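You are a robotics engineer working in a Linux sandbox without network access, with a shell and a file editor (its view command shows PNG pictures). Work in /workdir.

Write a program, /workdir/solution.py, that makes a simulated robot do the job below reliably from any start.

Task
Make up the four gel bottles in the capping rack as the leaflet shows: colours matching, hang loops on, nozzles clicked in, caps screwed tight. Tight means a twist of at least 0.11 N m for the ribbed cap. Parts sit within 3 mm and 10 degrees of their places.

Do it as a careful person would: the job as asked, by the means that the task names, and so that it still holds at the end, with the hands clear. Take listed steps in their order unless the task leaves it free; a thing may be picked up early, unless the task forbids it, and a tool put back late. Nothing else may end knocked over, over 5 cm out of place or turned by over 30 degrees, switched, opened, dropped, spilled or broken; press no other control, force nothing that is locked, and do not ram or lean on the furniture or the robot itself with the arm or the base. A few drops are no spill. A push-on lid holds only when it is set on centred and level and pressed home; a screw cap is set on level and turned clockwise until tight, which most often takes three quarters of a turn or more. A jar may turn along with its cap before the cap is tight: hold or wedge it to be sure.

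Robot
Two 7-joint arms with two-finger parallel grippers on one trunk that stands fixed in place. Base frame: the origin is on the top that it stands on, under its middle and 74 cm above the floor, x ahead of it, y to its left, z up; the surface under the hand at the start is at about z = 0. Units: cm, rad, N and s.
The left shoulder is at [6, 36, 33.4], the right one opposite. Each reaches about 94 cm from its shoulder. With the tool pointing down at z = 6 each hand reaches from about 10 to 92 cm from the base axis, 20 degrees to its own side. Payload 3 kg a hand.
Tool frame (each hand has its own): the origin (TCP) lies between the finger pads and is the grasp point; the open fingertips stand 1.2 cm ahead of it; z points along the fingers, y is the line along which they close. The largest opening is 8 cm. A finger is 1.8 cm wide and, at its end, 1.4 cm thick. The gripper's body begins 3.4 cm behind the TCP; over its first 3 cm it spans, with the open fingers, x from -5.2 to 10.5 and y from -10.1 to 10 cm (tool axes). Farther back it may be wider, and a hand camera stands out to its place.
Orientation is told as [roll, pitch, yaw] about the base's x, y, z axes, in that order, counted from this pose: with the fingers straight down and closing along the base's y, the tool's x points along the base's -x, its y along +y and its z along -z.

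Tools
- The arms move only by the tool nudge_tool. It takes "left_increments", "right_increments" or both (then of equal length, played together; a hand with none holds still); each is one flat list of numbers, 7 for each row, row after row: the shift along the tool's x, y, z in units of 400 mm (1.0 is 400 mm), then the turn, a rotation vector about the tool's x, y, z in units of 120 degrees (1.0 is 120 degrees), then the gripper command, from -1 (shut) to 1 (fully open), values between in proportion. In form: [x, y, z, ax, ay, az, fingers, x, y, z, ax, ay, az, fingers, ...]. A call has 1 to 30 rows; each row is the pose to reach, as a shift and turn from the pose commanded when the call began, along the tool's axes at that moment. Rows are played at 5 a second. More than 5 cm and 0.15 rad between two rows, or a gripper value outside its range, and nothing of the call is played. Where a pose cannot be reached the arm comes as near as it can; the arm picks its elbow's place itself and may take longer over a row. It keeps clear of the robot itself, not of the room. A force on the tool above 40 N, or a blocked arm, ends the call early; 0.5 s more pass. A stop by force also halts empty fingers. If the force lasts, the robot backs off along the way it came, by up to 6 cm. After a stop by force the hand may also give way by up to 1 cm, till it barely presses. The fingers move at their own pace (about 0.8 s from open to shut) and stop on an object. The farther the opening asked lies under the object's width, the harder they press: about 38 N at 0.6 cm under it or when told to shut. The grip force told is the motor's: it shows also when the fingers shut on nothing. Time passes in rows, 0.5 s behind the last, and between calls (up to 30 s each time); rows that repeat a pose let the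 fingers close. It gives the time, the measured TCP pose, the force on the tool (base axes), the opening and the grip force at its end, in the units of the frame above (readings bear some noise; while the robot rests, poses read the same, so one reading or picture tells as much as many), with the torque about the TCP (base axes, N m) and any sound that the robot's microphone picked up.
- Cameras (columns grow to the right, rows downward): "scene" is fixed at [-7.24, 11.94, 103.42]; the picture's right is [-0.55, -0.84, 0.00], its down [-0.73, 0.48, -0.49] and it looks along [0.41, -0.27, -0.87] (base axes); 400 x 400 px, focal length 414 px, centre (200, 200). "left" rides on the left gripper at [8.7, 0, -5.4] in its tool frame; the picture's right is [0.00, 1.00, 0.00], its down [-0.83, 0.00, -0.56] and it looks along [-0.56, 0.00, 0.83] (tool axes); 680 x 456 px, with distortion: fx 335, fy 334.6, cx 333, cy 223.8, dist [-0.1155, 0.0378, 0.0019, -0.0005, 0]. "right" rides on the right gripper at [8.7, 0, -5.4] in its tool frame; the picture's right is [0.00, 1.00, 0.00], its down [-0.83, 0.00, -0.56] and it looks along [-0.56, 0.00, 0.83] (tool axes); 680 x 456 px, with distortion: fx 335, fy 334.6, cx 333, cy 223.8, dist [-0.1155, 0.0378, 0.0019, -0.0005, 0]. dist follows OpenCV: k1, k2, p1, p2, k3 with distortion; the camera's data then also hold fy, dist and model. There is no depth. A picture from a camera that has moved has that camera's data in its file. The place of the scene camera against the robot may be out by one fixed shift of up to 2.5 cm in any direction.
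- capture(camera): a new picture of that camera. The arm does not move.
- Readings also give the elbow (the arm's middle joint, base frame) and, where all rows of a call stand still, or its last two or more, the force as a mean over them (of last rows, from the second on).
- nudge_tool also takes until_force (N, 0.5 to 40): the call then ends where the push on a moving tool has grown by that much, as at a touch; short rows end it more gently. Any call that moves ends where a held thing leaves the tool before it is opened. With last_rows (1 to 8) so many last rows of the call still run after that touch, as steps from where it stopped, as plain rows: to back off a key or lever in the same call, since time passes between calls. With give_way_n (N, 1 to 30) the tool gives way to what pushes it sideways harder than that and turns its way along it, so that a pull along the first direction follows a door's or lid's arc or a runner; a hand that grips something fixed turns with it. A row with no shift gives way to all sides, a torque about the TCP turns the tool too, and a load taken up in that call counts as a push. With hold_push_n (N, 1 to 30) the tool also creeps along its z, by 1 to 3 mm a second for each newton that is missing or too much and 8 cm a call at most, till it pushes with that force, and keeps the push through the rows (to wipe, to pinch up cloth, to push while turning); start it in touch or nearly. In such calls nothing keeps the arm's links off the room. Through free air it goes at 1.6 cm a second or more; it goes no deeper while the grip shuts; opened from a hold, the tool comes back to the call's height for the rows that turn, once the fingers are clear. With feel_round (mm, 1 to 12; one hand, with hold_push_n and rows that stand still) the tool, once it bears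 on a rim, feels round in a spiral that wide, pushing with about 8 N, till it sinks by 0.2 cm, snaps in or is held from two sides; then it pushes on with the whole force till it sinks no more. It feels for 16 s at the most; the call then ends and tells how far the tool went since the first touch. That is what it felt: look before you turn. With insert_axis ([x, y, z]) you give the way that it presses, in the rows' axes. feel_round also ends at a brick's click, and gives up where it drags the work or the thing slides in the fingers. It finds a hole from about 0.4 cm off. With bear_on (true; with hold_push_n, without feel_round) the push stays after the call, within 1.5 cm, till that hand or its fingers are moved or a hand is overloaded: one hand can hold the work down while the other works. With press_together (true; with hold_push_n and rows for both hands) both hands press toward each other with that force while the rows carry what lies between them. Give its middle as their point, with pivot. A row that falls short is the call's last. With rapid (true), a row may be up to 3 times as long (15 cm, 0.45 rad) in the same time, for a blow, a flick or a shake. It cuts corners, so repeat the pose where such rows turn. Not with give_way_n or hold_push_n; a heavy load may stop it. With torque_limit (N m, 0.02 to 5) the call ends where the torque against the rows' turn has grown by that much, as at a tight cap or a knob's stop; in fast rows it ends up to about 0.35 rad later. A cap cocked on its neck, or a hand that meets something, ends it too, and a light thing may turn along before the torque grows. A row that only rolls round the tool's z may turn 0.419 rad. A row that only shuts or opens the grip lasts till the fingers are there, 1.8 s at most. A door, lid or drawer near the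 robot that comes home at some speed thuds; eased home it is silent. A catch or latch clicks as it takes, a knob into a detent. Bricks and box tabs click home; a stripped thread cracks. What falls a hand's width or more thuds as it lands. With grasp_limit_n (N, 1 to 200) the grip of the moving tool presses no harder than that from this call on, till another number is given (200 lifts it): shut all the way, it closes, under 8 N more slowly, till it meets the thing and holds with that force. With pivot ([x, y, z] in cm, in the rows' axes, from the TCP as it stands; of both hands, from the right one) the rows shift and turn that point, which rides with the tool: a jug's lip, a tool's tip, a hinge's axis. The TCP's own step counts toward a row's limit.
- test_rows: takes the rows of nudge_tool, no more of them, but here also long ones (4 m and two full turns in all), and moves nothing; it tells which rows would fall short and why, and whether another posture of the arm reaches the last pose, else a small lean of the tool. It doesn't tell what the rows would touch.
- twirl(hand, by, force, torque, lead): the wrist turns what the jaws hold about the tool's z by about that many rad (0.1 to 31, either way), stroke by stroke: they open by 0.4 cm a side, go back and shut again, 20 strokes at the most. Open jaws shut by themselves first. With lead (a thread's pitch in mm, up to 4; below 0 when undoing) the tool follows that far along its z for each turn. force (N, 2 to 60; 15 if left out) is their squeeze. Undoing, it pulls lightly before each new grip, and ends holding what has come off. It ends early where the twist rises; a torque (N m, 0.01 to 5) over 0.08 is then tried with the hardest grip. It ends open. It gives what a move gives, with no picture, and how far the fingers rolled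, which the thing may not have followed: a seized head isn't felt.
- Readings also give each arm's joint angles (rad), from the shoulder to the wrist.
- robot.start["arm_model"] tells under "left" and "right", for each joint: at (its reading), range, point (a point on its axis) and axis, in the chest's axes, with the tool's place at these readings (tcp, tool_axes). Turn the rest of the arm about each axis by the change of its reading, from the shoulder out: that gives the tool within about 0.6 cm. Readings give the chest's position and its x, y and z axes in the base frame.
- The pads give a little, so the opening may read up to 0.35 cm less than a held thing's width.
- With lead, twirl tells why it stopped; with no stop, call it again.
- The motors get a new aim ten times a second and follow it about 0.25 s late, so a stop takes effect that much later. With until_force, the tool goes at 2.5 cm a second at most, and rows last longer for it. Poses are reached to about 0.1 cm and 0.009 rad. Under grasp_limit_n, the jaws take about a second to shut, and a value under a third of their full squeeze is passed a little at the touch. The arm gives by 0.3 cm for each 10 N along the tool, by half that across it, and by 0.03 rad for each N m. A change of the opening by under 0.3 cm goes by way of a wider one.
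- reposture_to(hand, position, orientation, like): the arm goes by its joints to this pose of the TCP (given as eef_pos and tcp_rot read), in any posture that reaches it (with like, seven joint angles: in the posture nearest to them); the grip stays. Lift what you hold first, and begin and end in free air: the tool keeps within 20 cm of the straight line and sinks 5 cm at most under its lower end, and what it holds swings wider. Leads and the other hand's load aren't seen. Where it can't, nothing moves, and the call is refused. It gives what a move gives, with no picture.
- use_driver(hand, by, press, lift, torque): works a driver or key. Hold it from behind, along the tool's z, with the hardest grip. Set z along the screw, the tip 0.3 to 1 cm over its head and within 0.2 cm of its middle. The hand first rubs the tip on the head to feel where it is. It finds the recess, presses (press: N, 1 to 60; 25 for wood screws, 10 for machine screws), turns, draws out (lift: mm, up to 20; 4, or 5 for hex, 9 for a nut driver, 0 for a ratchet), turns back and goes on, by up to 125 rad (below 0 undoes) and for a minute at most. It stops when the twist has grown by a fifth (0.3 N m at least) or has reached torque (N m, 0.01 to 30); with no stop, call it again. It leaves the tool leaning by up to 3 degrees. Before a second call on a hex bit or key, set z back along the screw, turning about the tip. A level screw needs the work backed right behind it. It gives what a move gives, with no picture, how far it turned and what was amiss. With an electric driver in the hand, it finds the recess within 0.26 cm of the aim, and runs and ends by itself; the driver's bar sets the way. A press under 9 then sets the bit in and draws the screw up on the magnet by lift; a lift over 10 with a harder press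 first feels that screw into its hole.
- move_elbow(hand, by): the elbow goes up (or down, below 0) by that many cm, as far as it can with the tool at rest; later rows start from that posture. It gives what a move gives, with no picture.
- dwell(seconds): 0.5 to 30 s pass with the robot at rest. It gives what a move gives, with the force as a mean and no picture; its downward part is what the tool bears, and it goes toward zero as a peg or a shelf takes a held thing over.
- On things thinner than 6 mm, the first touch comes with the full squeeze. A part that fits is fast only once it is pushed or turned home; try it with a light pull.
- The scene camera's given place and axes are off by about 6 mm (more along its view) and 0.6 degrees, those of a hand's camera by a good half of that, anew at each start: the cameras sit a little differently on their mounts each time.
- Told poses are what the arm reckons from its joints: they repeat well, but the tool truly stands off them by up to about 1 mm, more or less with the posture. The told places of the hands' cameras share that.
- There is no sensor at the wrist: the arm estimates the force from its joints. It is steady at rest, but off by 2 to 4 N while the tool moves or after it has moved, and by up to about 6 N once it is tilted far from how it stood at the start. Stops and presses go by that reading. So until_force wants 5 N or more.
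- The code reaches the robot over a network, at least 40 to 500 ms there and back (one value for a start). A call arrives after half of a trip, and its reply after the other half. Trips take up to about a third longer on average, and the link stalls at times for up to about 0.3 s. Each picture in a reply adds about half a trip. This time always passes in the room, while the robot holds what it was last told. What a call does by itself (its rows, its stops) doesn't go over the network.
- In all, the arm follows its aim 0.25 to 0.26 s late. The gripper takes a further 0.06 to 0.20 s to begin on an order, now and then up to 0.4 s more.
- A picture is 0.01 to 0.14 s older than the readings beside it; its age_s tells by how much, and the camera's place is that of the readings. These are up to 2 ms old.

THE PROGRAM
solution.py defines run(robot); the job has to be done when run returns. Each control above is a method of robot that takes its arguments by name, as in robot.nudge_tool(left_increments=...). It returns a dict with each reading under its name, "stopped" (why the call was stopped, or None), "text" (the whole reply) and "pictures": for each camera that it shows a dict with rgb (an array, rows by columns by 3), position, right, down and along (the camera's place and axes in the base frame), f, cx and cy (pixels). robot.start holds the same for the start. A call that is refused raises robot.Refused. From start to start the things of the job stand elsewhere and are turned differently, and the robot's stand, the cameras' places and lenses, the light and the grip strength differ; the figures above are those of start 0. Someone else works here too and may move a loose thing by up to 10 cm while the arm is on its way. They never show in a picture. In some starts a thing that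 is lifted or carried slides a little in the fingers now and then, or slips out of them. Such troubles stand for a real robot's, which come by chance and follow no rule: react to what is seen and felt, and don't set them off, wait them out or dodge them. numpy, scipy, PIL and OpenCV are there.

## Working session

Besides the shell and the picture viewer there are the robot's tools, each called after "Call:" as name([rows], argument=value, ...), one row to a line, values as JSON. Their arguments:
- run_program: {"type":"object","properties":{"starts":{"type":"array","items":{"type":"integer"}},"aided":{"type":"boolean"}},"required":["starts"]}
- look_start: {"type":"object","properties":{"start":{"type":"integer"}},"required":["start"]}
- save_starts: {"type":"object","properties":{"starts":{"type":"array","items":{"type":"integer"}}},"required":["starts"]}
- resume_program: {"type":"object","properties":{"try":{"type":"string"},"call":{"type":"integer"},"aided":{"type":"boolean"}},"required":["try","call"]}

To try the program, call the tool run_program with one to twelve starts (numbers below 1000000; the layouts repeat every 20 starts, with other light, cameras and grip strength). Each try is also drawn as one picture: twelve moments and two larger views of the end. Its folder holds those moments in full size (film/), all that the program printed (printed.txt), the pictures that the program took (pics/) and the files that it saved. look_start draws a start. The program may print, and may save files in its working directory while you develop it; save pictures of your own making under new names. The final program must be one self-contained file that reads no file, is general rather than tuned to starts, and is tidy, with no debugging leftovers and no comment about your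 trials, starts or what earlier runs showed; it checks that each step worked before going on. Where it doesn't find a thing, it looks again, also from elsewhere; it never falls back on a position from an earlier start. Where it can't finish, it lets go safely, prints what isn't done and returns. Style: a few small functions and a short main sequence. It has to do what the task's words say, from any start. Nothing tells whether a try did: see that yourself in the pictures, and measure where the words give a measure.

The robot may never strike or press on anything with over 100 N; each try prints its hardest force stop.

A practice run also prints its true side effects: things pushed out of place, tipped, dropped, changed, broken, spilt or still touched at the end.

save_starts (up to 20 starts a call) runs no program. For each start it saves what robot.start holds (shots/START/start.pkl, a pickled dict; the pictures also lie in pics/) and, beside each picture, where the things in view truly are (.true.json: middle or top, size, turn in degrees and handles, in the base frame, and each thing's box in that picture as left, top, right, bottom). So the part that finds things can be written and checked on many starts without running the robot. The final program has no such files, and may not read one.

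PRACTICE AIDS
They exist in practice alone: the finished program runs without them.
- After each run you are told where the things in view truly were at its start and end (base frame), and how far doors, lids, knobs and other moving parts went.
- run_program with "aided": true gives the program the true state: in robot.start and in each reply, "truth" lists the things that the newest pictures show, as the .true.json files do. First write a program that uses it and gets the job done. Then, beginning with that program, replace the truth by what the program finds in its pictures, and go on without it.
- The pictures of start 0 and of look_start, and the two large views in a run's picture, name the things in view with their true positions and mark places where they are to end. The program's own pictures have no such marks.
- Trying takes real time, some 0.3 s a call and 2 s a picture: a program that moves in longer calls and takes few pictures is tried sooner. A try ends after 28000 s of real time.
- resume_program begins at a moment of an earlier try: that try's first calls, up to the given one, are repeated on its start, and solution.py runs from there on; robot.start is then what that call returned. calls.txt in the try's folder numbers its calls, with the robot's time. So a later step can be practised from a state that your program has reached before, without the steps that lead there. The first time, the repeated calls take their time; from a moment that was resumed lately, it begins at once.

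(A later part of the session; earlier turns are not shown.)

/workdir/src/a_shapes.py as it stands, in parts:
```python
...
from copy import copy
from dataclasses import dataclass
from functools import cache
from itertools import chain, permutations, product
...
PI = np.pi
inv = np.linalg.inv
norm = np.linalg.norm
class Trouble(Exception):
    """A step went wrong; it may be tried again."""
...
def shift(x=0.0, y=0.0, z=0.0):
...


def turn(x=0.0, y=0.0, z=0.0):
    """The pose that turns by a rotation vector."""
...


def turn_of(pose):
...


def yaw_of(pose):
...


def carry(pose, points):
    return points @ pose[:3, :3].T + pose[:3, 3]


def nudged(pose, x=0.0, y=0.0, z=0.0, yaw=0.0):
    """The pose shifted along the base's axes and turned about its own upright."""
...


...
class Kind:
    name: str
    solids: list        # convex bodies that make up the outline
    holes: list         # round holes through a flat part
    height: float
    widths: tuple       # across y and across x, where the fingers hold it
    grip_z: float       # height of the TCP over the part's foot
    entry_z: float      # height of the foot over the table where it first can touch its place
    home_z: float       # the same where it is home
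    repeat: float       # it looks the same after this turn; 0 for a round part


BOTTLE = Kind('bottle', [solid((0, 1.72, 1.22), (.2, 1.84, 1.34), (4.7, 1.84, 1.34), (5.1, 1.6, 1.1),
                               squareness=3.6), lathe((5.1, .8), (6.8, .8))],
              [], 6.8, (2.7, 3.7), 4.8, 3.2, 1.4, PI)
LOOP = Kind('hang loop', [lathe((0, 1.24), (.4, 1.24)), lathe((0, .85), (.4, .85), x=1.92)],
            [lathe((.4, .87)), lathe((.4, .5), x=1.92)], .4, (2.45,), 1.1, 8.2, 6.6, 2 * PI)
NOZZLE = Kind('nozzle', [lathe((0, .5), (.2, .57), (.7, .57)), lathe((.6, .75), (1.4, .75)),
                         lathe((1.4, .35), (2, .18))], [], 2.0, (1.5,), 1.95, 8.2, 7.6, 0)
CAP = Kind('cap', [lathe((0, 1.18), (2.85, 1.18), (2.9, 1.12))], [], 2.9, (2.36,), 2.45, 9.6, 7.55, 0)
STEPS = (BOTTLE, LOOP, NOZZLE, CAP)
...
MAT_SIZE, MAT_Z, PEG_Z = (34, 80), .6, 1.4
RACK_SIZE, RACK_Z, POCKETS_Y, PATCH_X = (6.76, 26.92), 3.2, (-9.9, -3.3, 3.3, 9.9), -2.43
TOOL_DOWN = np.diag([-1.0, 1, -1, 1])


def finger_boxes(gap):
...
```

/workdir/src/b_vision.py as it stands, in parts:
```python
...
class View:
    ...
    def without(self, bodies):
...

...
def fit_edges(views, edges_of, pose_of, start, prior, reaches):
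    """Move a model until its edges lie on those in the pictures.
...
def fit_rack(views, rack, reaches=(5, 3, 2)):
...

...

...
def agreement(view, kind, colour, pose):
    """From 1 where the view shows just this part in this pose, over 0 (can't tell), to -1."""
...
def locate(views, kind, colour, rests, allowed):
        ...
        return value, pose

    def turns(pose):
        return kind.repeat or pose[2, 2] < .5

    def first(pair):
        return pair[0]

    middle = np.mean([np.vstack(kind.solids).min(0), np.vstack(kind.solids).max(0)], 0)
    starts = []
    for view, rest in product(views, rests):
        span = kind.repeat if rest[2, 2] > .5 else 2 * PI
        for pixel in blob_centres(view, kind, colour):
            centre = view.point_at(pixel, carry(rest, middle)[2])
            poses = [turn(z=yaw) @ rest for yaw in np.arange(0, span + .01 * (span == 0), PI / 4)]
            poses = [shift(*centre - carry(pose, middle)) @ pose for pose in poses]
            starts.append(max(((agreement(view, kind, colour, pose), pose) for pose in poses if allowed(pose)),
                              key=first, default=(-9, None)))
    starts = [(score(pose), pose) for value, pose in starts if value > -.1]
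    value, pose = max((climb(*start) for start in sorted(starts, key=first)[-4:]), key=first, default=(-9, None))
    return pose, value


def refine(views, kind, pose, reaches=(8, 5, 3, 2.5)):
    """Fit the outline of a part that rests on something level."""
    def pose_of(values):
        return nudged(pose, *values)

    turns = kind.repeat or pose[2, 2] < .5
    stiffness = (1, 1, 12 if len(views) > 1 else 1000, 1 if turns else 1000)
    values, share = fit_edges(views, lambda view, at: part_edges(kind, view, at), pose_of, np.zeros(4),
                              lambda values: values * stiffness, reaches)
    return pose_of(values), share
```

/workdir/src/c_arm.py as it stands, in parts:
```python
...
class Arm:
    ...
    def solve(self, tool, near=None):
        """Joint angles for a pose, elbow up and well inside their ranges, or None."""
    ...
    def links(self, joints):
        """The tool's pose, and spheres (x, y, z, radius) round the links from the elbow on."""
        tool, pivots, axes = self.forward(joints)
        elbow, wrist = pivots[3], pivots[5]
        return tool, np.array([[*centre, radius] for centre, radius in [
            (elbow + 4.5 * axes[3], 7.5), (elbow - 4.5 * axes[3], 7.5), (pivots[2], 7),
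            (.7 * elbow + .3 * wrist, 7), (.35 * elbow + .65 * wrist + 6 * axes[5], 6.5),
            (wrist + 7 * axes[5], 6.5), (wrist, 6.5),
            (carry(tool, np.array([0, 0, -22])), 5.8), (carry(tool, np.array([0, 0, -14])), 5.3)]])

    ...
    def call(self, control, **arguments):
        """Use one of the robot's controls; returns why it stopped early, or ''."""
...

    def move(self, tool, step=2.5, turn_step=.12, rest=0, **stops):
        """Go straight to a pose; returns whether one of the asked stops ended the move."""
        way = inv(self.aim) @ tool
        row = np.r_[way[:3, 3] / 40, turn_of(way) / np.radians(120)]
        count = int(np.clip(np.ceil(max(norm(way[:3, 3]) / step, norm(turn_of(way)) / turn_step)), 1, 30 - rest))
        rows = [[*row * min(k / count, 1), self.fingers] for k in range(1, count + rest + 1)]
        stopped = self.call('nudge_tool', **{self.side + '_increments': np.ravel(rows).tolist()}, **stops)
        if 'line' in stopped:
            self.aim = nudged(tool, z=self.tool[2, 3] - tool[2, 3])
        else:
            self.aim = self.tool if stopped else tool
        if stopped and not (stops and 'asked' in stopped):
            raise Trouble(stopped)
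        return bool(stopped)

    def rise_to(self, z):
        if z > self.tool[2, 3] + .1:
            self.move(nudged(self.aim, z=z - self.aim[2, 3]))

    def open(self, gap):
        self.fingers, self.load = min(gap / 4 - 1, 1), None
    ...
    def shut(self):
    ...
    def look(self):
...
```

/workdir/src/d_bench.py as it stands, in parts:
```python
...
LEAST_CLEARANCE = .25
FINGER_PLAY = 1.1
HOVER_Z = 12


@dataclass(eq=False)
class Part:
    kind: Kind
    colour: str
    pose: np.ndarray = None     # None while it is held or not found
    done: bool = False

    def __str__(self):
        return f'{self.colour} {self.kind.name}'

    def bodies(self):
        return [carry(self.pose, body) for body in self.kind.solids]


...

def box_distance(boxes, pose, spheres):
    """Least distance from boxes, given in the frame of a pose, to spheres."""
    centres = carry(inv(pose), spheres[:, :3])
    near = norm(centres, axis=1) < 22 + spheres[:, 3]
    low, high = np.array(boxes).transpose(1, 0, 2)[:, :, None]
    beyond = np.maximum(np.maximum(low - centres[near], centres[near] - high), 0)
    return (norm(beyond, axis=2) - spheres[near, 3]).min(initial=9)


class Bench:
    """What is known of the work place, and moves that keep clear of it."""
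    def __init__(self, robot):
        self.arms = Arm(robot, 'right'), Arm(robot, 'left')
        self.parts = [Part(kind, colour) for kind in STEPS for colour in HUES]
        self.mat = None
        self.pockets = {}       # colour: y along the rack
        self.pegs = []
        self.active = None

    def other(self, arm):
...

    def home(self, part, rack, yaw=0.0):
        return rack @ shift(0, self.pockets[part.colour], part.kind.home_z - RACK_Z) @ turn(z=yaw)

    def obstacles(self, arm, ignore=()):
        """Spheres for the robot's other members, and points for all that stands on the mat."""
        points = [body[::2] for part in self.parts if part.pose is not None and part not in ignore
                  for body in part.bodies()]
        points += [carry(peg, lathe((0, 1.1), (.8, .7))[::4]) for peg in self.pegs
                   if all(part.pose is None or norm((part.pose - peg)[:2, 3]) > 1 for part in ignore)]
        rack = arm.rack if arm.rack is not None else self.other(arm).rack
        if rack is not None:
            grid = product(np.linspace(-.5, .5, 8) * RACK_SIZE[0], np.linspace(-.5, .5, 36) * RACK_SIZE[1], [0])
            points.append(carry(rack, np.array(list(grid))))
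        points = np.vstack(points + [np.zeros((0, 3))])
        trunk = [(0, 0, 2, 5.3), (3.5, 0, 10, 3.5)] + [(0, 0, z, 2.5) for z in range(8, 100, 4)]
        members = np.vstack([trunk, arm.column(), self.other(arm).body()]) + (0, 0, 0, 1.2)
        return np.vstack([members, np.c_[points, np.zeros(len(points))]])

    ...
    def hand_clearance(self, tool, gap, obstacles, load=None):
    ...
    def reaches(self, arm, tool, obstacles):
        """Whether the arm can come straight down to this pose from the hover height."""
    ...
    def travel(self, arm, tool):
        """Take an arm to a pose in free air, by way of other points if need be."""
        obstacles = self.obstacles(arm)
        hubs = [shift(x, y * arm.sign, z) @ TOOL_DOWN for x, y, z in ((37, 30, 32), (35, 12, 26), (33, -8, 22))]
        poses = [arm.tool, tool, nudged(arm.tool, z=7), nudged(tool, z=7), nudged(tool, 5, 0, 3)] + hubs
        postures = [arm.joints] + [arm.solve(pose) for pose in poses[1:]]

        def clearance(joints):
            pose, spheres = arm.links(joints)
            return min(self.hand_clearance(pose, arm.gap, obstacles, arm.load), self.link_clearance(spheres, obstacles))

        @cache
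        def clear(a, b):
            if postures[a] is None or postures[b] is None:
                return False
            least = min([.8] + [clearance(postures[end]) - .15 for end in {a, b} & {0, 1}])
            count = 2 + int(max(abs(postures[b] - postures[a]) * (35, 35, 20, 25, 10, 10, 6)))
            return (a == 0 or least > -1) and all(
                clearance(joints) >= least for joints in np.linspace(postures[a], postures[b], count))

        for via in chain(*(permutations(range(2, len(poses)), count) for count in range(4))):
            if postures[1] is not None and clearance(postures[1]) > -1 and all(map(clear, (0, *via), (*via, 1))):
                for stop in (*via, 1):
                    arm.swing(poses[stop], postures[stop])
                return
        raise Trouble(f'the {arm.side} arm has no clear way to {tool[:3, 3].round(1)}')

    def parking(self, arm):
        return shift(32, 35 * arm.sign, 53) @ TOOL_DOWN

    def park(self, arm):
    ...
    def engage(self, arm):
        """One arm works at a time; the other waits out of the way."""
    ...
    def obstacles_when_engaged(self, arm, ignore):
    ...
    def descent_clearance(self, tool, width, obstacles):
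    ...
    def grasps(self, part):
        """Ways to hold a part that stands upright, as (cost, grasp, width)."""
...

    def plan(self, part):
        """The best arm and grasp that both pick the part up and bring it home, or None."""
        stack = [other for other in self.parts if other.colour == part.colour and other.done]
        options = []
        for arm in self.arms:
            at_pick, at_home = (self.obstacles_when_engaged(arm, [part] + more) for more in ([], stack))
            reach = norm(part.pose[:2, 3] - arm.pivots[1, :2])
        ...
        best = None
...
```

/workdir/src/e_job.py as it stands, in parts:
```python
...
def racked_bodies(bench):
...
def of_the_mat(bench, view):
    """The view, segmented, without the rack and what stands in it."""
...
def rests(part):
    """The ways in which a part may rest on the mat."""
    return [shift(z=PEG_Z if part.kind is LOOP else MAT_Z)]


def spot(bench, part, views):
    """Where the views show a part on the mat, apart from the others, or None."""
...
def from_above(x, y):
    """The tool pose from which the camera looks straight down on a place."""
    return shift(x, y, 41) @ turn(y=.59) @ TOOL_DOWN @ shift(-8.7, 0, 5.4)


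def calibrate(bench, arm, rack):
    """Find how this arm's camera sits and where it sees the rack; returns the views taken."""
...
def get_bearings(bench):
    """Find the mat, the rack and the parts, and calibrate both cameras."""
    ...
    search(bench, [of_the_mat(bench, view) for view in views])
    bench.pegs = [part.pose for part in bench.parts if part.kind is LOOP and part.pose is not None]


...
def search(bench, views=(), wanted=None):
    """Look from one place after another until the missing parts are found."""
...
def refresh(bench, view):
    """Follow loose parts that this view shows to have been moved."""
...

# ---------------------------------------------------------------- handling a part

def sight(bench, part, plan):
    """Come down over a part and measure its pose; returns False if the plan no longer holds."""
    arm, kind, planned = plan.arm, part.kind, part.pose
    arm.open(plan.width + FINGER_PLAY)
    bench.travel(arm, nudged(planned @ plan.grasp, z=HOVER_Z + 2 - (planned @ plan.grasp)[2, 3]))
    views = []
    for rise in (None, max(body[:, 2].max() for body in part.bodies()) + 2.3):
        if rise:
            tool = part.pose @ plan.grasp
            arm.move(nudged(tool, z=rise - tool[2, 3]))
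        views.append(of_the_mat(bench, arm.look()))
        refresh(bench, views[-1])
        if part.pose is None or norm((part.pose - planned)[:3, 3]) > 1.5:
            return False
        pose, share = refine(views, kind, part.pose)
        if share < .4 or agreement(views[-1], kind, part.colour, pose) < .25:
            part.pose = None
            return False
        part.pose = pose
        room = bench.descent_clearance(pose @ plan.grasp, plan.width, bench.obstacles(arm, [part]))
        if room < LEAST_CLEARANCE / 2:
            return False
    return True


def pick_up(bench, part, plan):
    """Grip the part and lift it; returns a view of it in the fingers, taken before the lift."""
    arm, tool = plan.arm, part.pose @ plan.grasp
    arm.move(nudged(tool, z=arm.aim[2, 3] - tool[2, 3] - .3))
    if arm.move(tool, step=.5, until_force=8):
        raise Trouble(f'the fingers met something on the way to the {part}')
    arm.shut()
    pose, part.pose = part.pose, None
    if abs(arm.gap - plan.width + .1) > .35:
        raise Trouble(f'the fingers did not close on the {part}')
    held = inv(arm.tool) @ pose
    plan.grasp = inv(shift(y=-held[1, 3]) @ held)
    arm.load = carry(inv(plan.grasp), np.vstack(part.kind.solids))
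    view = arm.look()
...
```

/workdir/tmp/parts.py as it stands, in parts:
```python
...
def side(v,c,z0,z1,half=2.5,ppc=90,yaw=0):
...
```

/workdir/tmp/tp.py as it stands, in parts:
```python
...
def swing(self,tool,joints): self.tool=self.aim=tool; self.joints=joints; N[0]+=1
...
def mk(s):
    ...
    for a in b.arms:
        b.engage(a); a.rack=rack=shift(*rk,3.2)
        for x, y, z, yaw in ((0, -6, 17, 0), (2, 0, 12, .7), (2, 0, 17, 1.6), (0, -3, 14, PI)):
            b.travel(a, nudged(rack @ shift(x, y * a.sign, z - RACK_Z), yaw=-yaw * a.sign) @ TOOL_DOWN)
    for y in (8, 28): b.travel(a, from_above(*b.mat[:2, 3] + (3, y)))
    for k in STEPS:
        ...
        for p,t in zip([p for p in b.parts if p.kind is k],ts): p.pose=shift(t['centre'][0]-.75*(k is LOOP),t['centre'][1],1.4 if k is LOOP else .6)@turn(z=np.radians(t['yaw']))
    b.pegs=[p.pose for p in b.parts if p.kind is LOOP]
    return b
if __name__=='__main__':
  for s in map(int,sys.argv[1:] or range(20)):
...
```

```bash
cd /workdir; cp -r src src_v1; python3 - <<'E'
p='src/c_arm.py'; s=open(p).read()
s=s.replace('''        elbow, wrist = pivots[3], pivots[5]
''','''        elbow, wrist, inward = pivots[3], pivots[5], -self.sign * axes[5]
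''').replace(".65 * wrist + 6 * axes[5], 6.5)",".65 * wrist + 6 * inward, 6.5)").replace("(wrist + 7 * axes[5], 6.5)","(wrist + 7 * inward, 6.5)")
old=s[s.index("    def move(self"):s.index("    def rise_to")]
new='''    def move(self, tool, step=2.5, turn_step=.12, rest=0, **stops):
        """Go straight to a pose; returns whether one of the asked stops ended the move."""
        def way_to(pose):
            return np.r_[(inv(self.aim) @ pose)[:3, 3] / 40, turn_of(inv(self.aim) @ pose) / np.radians(120)]

        way = way_to(tool)
        count = np.ceil(max(norm(way[:3]) * 40 / step, norm(way[3:]) * np.radians(120) / turn_step))
        count = int(np.clip(count, 1, 30 - rest))
        rows = [[*way * min(k / count, 1), self.fingers] for k in range(1, count + rest + 1)]
        stopped = self.call('nudge_tool', **{self.side + '_increments': np.ravel(rows).tolist()}, **stops)
        if 'line' in stopped:
            done = way * (way_to(self.tool) @ way) / (way @ way + 1e-12)
            self.aim = self.aim @ shift(*done[:3] * 40) @ turn(*done[3:] * np.radians(120))
        else:
            self.aim = self.tool if stopped else tool
        if stopped and not (stops and 'asked' in stopped):
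            raise Trouble(stopped)
        return bool(stopped)

'''
s=s.replace(old,new)
open(p,'w').write(s)

p='src/a_shapes.py'; s=open(p).read()
s=s.replace("from dataclasses import dataclass","from dataclasses import dataclass, field")
s=s.replace('''def carry(pose''','''def lean_of(tool):
    """How far the tool leans from straight down, about its closing line; above 0 lifts the camera."""
    return np.arctan2(tool[2, 0], -tool[2, 2])


def at_height(pose, z):
    return shift(z=z - pose[2, 3]) @ pose


def carry(pose''')
s=s.replace('''    repeat: float       # it looks the same after this turn; 0 for a round part
''','''    repeat: float       # it looks the same after this turn; 0 for a round part

    @property
    def points(self):
        return np.vstack(self.solids)

    @property
    def middle(self):
        return (self.points.min(0) + self.points.max(0)) / 2
''')
s=s.replace("TOOL_DOWN = np.diag([-1.0, 1, -1, 1])\n","TOOL_DOWN = np.diag([-1.0, 1, -1, 1])\nCAMERA_AT, CAMERA_LEAN = np.array([8.7, 0, -5.4]), .59\n")
open(p,'w').write(s)

p='src/b_vision.py'; s=open(p).read()
s=s.replace("    middle = np.mean([np.vstack(kind.solids).min(0), np.vstack(kind.solids).max(0)], 0)\n","").replace("carry(rest, middle)","carry(rest, kind.middle)").replace("carry(pose, middle)","carry(pose, kind.middle)")
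s=s[:s.index("def refine(")]+'''def refine(view, kind, pose):
    """Fit the outline of a part that rests on something level; returns its pose and the share that fits."""
    def pose_of(values):
        return nudged(pose, values[0], values[1], 0, values[2])

    turns = kind.repeat or pose[2, 2] < .5
    values, share = fit_edges([view], partial(part_edges, kind), pose_of, np.zeros(3),
                              lambda values: values * (1, 1, 1 if turns else 1000), (8, 5, 3, 2.5))
    return pose_of(values), share


def fit_held(view, kind, pose):
    """Fit the outline of a held part, which may have slid down and turned between the pads."""
    pads = carry(view.tool, np.array([0, 0, .6]))

    def pose_of(values):
        swivel = turn(*view.tool[:3, :3] @ values[2:])
        return shift(*pads + values[1] * view.tool[:3, 1]) @ swivel @ shift(*-pads) @ shift(z=-values[0]) @ pose

    values, share = fit_edges([view], partial(part_edges, kind), pose_of, np.zeros(5),
                              lambda values: values * (2, 5, 10, 10, 10 if kind is LOOP else 1000), (14, 9, 5, 3, 2.5))
    return pose_of(values), share, values
'''
open(p,'w').write(s)
p='src/a_shapes.py'; s=open(p).read()
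s=s.replace("from functools import cache","from functools import cache, partial")
open(p,'w').write(s)

p='src/d_bench.py'; s=open(p).read()
s=s.replace("HOVER_Z = 12\n","HOVER_Z = 12\nHOOK_TILT = .4\nHOME_YAWS = {BOTTLE: (PI / 2, -PI / 2), LOOP: (.035,)}    # the loop turns back a little with its cap\n")
s=s.replace('''    done: bool = False

''','''    done: bool = False
    failures: list = field(default_factory=list)    # plans that went wrong

''')
old=s[s.index("@dataclass\nclass Plan"):s.index("def box_distance")]
s=s.replace(old,'''@dataclass
class Plan:
    part: Part
    arm: Arm
    grasp: np.ndarray           # the tool's pose in the part's frame
    width: float
    cost: float
    homing: bool                # the part goes home, not just to a better place on the mat
    goal: np.ndarray = None
    tilt: float = 0.0           # further lean of the tool that the work at the goal needs


''')
old=s[s.index("    def home(self"):s.index("    def obstacles(self")]
s=s.replace(old,'')
s=s.replace("+ (0, 0, 0, 1.2)","+ (0, 0, 0, .7)")
s=s.replace("((37, 30, 32), (35, 12, 26), (33, -8, 22))","((44, 31, 32), (41, 10, 25), (35, -8, 22))")
s=s.replace("return shift(32, 35 * arm.sign, 53) @ TOOL_DOWN","return shift(32, 35 * arm.sign, 53) @ turn(z=-arm.sign * PI / 2) @ TOOL_DOWN")
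s=s.replace("nudged(arm.tool, z=7), nudged(tool, z=7), nudged(tool, 5, 0, 3)]","nudged(arm.tool, z=5 * (arm.tool[2, 3] < 30)), nudged(tool, z=5), nudged(tool, 5, 0, 3)]")
s=s[:s.index("    def plan(self")]+'''    def homes(self, part, arm, grasp):
        """The poses that a part may have at home, each with a tilt of the tool."""
        place = arm.rack @ shift(0, self.pockets[part.colour], part.kind.home_z - RACK_Z)
        yaws = np.array([0, 6, 1, 5, 7, 11, 2, 4, 8, 10, 3, 9]) * PI / 6 - yaw_of(grasp)
        tilts = {LOOP: sorted((-HOOK_TILT, HOOK_TILT), key=lambda tilt: abs(lean_of(grasp) + tilt + .05)),
                 CAP: [-lean_of(grasp)]}.get(part.kind, [0])
        return [(place @ turn(z=yaw), tilt) for yaw, tilt in product(HOME_YAWS.get(part.kind, yaws), tilts)]

    def free_places(self, part):
        """Poses on the mat with room around them, where both arms reach well."""
        places = np.array(list(product(np.arange(-12, 13, 3), np.arange(-30, 31, 3)))) + self.mat[:2, 3]
        room = norm(places[:, None] - self.obstacles(self.active, [part])[:, :2], axis=2).min(1)
        order = np.argsort(norm(places - (42, 0), axis=1) / 10 - np.minimum(room, 8))
        return [(shift(*place, MAT_Z) @ turn(z=k * PI / 4), 0) for place in places[order[:6]] for k in range(8)]

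    def find_goal(self, plan, goals, obstacles):
        """Give the plan the first of these goals that its grasp suits; returns whether there is one."""
        for goal, tilt in goals:
            tools = [goal @ plan.grasp] + [nudged(goal, z=1) @ plan.grasp @ turn(y=tilt)] * bool(tilt)
            if all(self.descent_clearance(tool, plan.width, obstacles) > LEAST_CLEARANCE and
                   self.reaches(plan.arm, tool, obstacles) for tool in tools):
                plan.goal, plan.tilt = goal, tilt
                return True
        return False

    def plan(self, part, homing):
        """The best arm and grasp that both pick the part up and bring it to a goal, or None."""
        stack = [other for other in self.parts if other.colour == part.colour and other.done and homing]
        plans, around = [], {}
        for arm in self.arms:
            around[arm] = [self.obstacles_when_engaged(arm, [part] + more) for more in ([], stack)]
            reach = norm(part.pose[:2, 3] - arm.pivots[1, :2])
            for cost, grasp, width in self.grasps(part):
                cost += (arm is not self.active) + max(reach - 66, 0) / 4
                cost += sum(1 + 3 * (norm((failed.grasp - grasp)[:3, :3]) < .5)
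                            for failed in part.failures if failed.arm is arm)
                plans.append(Plan(part, arm, grasp, width, cost, homing))
        best, places = None, [] if homing else self.free_places(part)
        for plan in sorted(plans, key=lambda plan: plan.cost):
            if best and plan.cost >= best.cost:
                break
            tool, (at_start, at_goal) = part.pose @ plan.grasp, around[plan.arm]
            room = self.descent_clearance(tool, plan.width, at_start)
            plan.cost += 5 * max(1 - room, 0)
            if room > LEAST_CLEARANCE and not (best and plan.cost >= best.cost) and \\
                    self.reaches(plan.arm, tool, at_start) and \\
                    self.find_goal(plan, places or self.homes(part, plan.arm, plan.grasp), at_goal):
                best = plan
        return best

    def choose(self, parts):
        """The easiest part to bring home; failing that, one to move to a better place or out of the way."""
        loose = [part for part in self.parts if part.pose is not None and not part.done]
        parts = [part for part in parts if part in loose]
        near = [[other for other in loose if other not in parts and
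                 any(norm((other.pose - part.pose)[:2, 3]) < reach for part in parts)] for reach in (5, 12)]
        for group, homing in ((parts, True), (parts, False), (near[0], False), (near[1], False)):
            plans = list(filter(None, (self.plan(part, homing) for part in group)))
            if plans:
                return min(plans, key=lambda plan: plan.cost)
        raise Trouble('no part of this step can be reached')
'''
s=s.replace("def plan(self, part, homing):","def plan(self, part, homing):")
s=s.replace("        self.active = None\n","        self.active = self.arms[0]\n")
open(p,'w').write(s)

p='src/e_job.py'; s=open(p).read()
s=s.replace("    return [shift(z=PEG_Z if part.kind is LOOP else MAT_Z)]","    return [shift(z=PEG_Z)] * (part.kind is LOOP) + [shift(z=MAT_Z)]")
s=s.replace("shift(x, y, 41) @ turn(y=.59) @ TOOL_DOWN @ shift(-8.7, 0, 5.4)","shift(x, y, 41) @ turn(y=CAMERA_LEAN) @ TOOL_DOWN @ shift(*-CAMERA_AT)")
s=s.replace("    bench.pegs = [part.pose for part in bench.parts if part.kind is LOOP and part.pose is not None]\n","")
s=s[:s.index("# ---------------------------------------------------------------- handling a part")]+'''# ---------------------------------------------------------------- handling a part

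def vantage(bench, plan):
    """A pose like the grasp, but higher and aside, so that the camera looks steeply down on the part."""
    part, obstacles = plan.part, bench.obstacles(plan.arm)
    tool = at_height(part.pose @ plan.grasp, HOVER_Z + .5)
    for slant in (.22, .34):
        slant = max(slant, lean_of(tool))
        camera, ray = carry(tool, CAMERA_AT), tool[:3, :3] @ (-np.sin(slant), 0, np.cos(slant))
        offset = carry(part.pose, part.kind.middle) - camera
        pose = nudged(tool, *offset - ray * offset[2] / ray[2])
        if bench.reaches(plan.arm, pose, obstacles) and bench.hand_clearance(pose, plan.arm.gap, obstacles) > .8:
            return pose
    return tool


def still_there(bench, plan, views):
    """Take a look; returns whether the part is about where it was thought, with room for the fingers."""
    part, expected = plan.part, plan.part.pose
    views.append(of_the_mat(bench, plan.arm.look()))
    if len(views) > 1 and agreement(views[-1], part.kind, part.colour, expected) < .3:
        part.pose = spot(bench, part, views)
    refresh(bench, views[-1])
    return part.pose is not None and np.all(abs(part.pose - expected)[:3, 3] < (1.5, 1.5, .1)) and \\
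        bench.descent_clearance(part.pose @ plan.grasp, plan.width, bench.obstacles(plan.arm, [part])) > 0


def sight(bench, plan):
    """Measure the part's pose from above and come down close over it; returns whether the plan still holds."""
    arm, part, views = plan.arm, plan.part, []
    arm.open(plan.width + FINGER_PLAY)
    bench.travel(arm, vantage(bench, plan))
    if not still_there(bench, plan, views):
        return False
    pose, share = refine(views[0], part.kind, part.pose)
    if share < .4 or agreement(views[0], part.kind, part.colour, pose) < .25:
        part.pose = None
        return False
    part.pose = pose
    arm.move(at_height(pose @ plan.grasp, HOVER_Z))
    arm.move(at_height(pose @ plan.grasp, carry(pose, part.kind.points)[:, 2].max() + 2.3))
    return still_there(bench, plan, views) and norm((part.pose - pose)[:3, 3]) < .01


def pick_up(bench, plan):
    """Grip the part and lift it."""
    arm, part = plan.arm, plan.part
    if arm.move(part.pose @ plan.grasp, step=.5, until_force=8):
        raise Trouble(f'the fingers met something on the way to the {part}')
    arm.shut()
    if abs(arm.gap - plan.width + .1) > .35:
        raise Trouble(f'the fingers did not close on the {part}')
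    if part.pose[2, 3] > MAT_Z + .4 and part.kind is LOOP:
        bench.pegs.append(part.pose)
    held = inv(arm.tool) @ part.pose
    plan.grasp = inv(shift(y=-held[1, 3]) @ held)
    part.pose, arm.load = None, carry(inv(plan.grasp), part.kind.points)
    in_hand(plan)
    arm.rise_to(HOVER_Z + plan.grasp[2, 3])


def in_hand(plan):
    """The grasp as the hand's camera shows it now."""
    view, kind = plan.arm.look(), plan.part.kind
    pose, share, values = fit_held(view, kind, view.tool @ inv(plan.grasp))
    return shift(z=values[0]) @ plan.grasp if share > .5 and kind is not BOTTLE and values[0] > .15 else plan.grasp


def way_in(plan, home):
    """The part's poses from above its place on; a loop is hooked over the neck aslant, then laid level."""
    kind = plan.part.kind
    if kind is not LOOP:
        return [at_height(home, kind.entry_z + .8)]
    hinge = (home @ plan.grasp)[:3, 1] * np.sign(plan.tilt)
    low_side = np.cross(hinge, (0, 0, 1))
    edge = home[:3, 3] + .87 * low_side
    return [shift(*edge + out * low_side + (0, 0, kind.entry_z - kind.home_z + z)) @
            turn(*hinge * tilt) @ shift(*-edge) @ home
            for tilt, out, z in ((HOOK_TILT, .23, .7), (HOOK_TILT, .23, -.25), (HOOK_TILT, -.22, -.25),
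                                 (0, -.22, -.4), (0, 0, -.7))]


def try_home(plan, home):
    """One guarded try at putting the held part in this pose; returns whether it went home."""
    arm, kind = plan.arm, plan.part.kind
    first, *further = way_in(plan, home)
    arm.rise_to((first @ plan.grasp)[2, 3] - .3)
    arm.move(first @ plan.grasp)
    grasp = in_hand(plan)
    if any(arm.move(pose @ grasp, step=.2, until_force=8) for pose in further):
        return False
    arm.move(nudged(home, z=-.5) @ grasp, step=.15 if kind is NOZZLE else .25, until_force=7)
    short = (arm.tool - home @ grasp)[2, 3]
    if kind is not NOZZLE:
        return short < (1 if kind is BOTTLE else .4)
    if 'snap' not in arm.reply['text'] and short < .55:
        arm.move(nudged(home, z=-.9) @ grasp, step=.1, until_force=12)
    return 'snap' in arm.reply['text']


def insert(bench, plan):
    """Bring the held part home, feeling round for its place if need be."""
    arm, part = plan.arm, plan.part
    view = arm.look().without(racked_bodies(bench) + [carry(arm.tool, arm.load)])
    rack, share = fit_rack([view], arm.rack)
    home = (rack @ inv(arm.rack) if share > .5 else np.eye(4)) @ plan.goal
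    across = (home @ plan.grasp)[:2, 1]
    for x, y in ((0, 0), (1, 0), (-1, 0), (0, 1), (0, -1), (2, 0), (-2, 0), (1, 1), (-1, -1), (1, -1), (-1, 1)):
        pose = nudged(home, *.14 * (x * across[::-1] * (1, -1) + y * across))
        if try_home(plan, pose):
            part.pose, part.done = pose, True
            return
    raise Trouble(f'the {part} does not go home')


def tighten(plan):
    arm, part = plan.arm, plan.part
    if abs(plan.tilt) > .05:
        arm.open(plan.width + FINGER_PLAY)
        arm.move(nudged(part.pose, z=CAP.grip_z) @ turn(z=yaw_of(plan.grasp) + PI) @ TOOL_DOWN)
    for _ in range(3):
        stopped = arm.call('twirl', hand=arm.side, by=16, force=20, torque=.2, lead=2.5)
        arm.aim, arm.fingers, arm.load = arm.tool, arm.gap / 4 - 1, None
        if 'torque' in stopped:
            return
    raise Trouble(f'the {part} does not get tight')


def deliver(bench, plan):
    """Take the held part to its goal and let go of it there."""
    arm, part = plan.arm, plan.part
    bench.travel(arm, at_height(plan.goal, HOVER_Z) @ plan.grasp)
    if plan.homing:
        insert(bench, plan)
        if part.kind is CAP:
            tighten(plan)
    else:
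        arm.move(nudged(plan.goal, z=1.5) @ plan.grasp)
        arm.move(nudged(plan.goal, z=-.3) @ plan.grasp, step=.25, until_force=6)
        part.pose = plan.goal
    arm.open(plan.width + FINGER_PLAY)
    arm.rise_to(HOVER_Z + 2)
    check(plan, arm.look())


def check(plan, view):
    pass


def recover(bench, plan):
    """Set down what the hand still holds, and get clear."""
    arm = plan.arm
    plan.part.failures.append(plan)
    if arm.load is not None and arm.gap > plan.width - .6:
        arm.rise_to(HOVER_Z + plan.grasp[2, 3])
        plan.homing = False
        if bench.find_goal(plan, bench.free_places(plan.part), bench.obstacles(arm)):
            deliver(bench, plan)
    arm.open(plan.width + FINGER_PLAY)
    arm.rise_to(HOVER_Z + 2)


def handle(bench, plan):
    """Carry out one plan; after a mishap the part is left for another try."""
    bench.engage(plan.arm)
    try:
        if sight(bench, plan):
            pick_up(bench, plan)
            deliver(bench, plan)
        plan.arm.rise_to(HOVER_Z)
    except Trouble as trouble:
        print(f'The {plan.part} needs another try: {trouble}')
        recover(bench, plan)


def do_step(bench, kind):
    """Bring the four parts of one kind home."""
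    for _ in range(16):
        parts = [part for part in bench.parts if part.kind is kind and not part.done]
        if not parts:
            return
        search(bench, wanted=parts)
        handle(bench, bench.choose(parts))
    raise Trouble(f'not every {kind.name} is in its place')


def run(robot):
    bench = Bench(robot)
    try:
        get_bearings(bench)
        for kind in STEPS:
            do_step(bench, kind)
    except Trouble as trouble:
        print('Giving up:', trouble)
    for arm in bench.arms:
        bench.park(arm)
    print('Not done:', ', '.join(str(part) for part in bench.parts if not part.done) or 'nothing')
'''
open(p,'w').write(s)

p='tmp/tp.py'; s=open(p).read()
s=s.replace("    b.pegs=[p.pose for p in b.parts if p.kind is LOOP]\n","")
s=s.replace('''        b.engage(a); a.rack=rack=shift(*rk,3.2)
        for x, y, z, yaw in ((0, -6, 17, 0), (2, 0, 12, .7), (2, 0, 17, 1.6), (0, -3, 14, PI)):
            b.travel(a, nudged(rack @ shift(x, y * a.sign, z - RACK_Z), yaw=-yaw * a.sign) @ TOOL_DOWN)
''','''        b.engage(a); rack=shift(*rk,3.2); a.look=lambda:None; job.fit_mount=lambda v,r:(r,0,1); calibrate(b,a,rack)
''')
s=s[:s.index("if __name__")]+'''def sim(b):
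      out=''
      for k in STEPS:
        for i in range(9):
            left=[p for p in b.parts if p.kind is k and not p.done]
            if not left: break
            pl=b.choose(left); p=pl.part; a=b.engage(pl.arm); a.gap=pl.width+1.1; t=p.pose@pl.grasp
            v=vantage(b,pl); b.travel(a,v)
            if p.kind is LOOP and p.pose[2,3]>1: b.pegs.append(p.pose)
            p.pose=None; a.load=carry(inv(pl.grasp),p.kind.points); a.gap=pl.width
            t=at_height(t,HOVER_Z+pl.grasp[2,3]); a.swing(t,a.solve(t))
            b.travel(a,at_height(pl.goal,HOVER_Z)@pl.grasp); p.pose=pl.goal; p.done=pl.homing; a.load=None
            out+=a.side[0].upper()+('' if pl.homing else f'<{p}>')+("'" if norm((v-t)[:2,3])<.01 else '')+(f'({pl.cost:.1f},{np.degrees(lean_of(pl.grasp)):.0f}d)' if pl.cost>4 else '')
        out+=' '
      for a in b.arms: b.park(a)
      return out
if __name__=='__main__':
  for s in map(int,sys.argv[1:] or range(20)):
    t0=time.time(); N[0]=0; out=''
    try:
      b=mk(s); out=f'[{N[0]}] '; out+=sim(b)
    except Trouble as e: out+=f' TROUBLE {e}'
    print(s,round(time.time()-t0,1),N[0],out)
'''
open(p,'w').write(s)
E
sh tmp/build.sh; cd tmp; (timeout 570 python3 tp.py 0 1 2 3 4 5 6 7 8 9 > o1 2>&1 & timeout 570 python3 tp.py 10 11 12 13 14 15 16 17 18 19 > o2 2>&1; wait); cat o1 o2
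```

```text
0 5.9 71 [16] RRRL' LLLL LLRL LLL(5.6,-26d)L(6.8,17d) 
1 0.7 27 [15]  TROUBLE the right arm has no clear way to [30.4 -4.9 16.9]
2 7.6 70 [14] LLR'L(10.0,43d) LLLL(4.0,17d) LLRR' RRL'L 
3 5.8 71 [15] LRRR LLLL LLRR LL'LL 
4 7.2 73 [16] LLLR LLLL RRRR RLL(5.3,-17d)L(4.8,9d) 
5 9.4 73 [16] LRRR' LLLL RR'RR RLLL'(5.4,26d) 
6 5.7 70 [15] R'RRR(7.3,9d) LLLL LRRL LLLL 
7 6.9 68 [14] RR'R'L(4.6,17d) LLLL LR'RR RRRL 
8 6.4 72 [16] LRRR LLLL LRRR LLL(4.0,-17d)R(4.6,17d) 
9 18.2 71 [16] R'RRL LLLL LLRR' RRL(6.6,-17d)L(5.7,9d) 
10 4.1 72 [15] LRLR(10.3,-26d) LLLL LLLR' RRRR 
11 11.2 80 [15] RLR(4.6,17d)R(9.0,43d) LLLL(4.1,17d) RRR(4.3,17d)R(5.8,26d) RLLL(7.7,34d) 
12 12.0 78 [15] RRL'(5.4,17d)R(7.7,17d) LLLL(4.0,17d) LLRR(5.4,26d) RRLR'(7.7,17d) 
13 8.2 76 [16] LLR'R LLLL<green cap>'L RRRL LLLL 
14 5.6 71 [15] RRRR'(7.4,9d) LLLL LLLR RRRL 
15 10.6 70 [15] RRLL(4.3,9d) LLLL LRRL(8.2,34d) RRR'R 
16 6.8 73 [16] LRR'L LLLL LLLR RLRR(7.2,34d) 
17 7.7 70 [15] RRRR' LLLL LLLR(7.0,26d) RRRR 
18 11.3 70 [15]  TROUBLE no part of this step can be reached
19 22.0 73 [15] LR'(7.1,-17d)R(8.2,26d)L'(8.9,-26d) LLLL(4.5,17d) RRRR(8.7,26d) RRL'R(4.6,-17d) 
```

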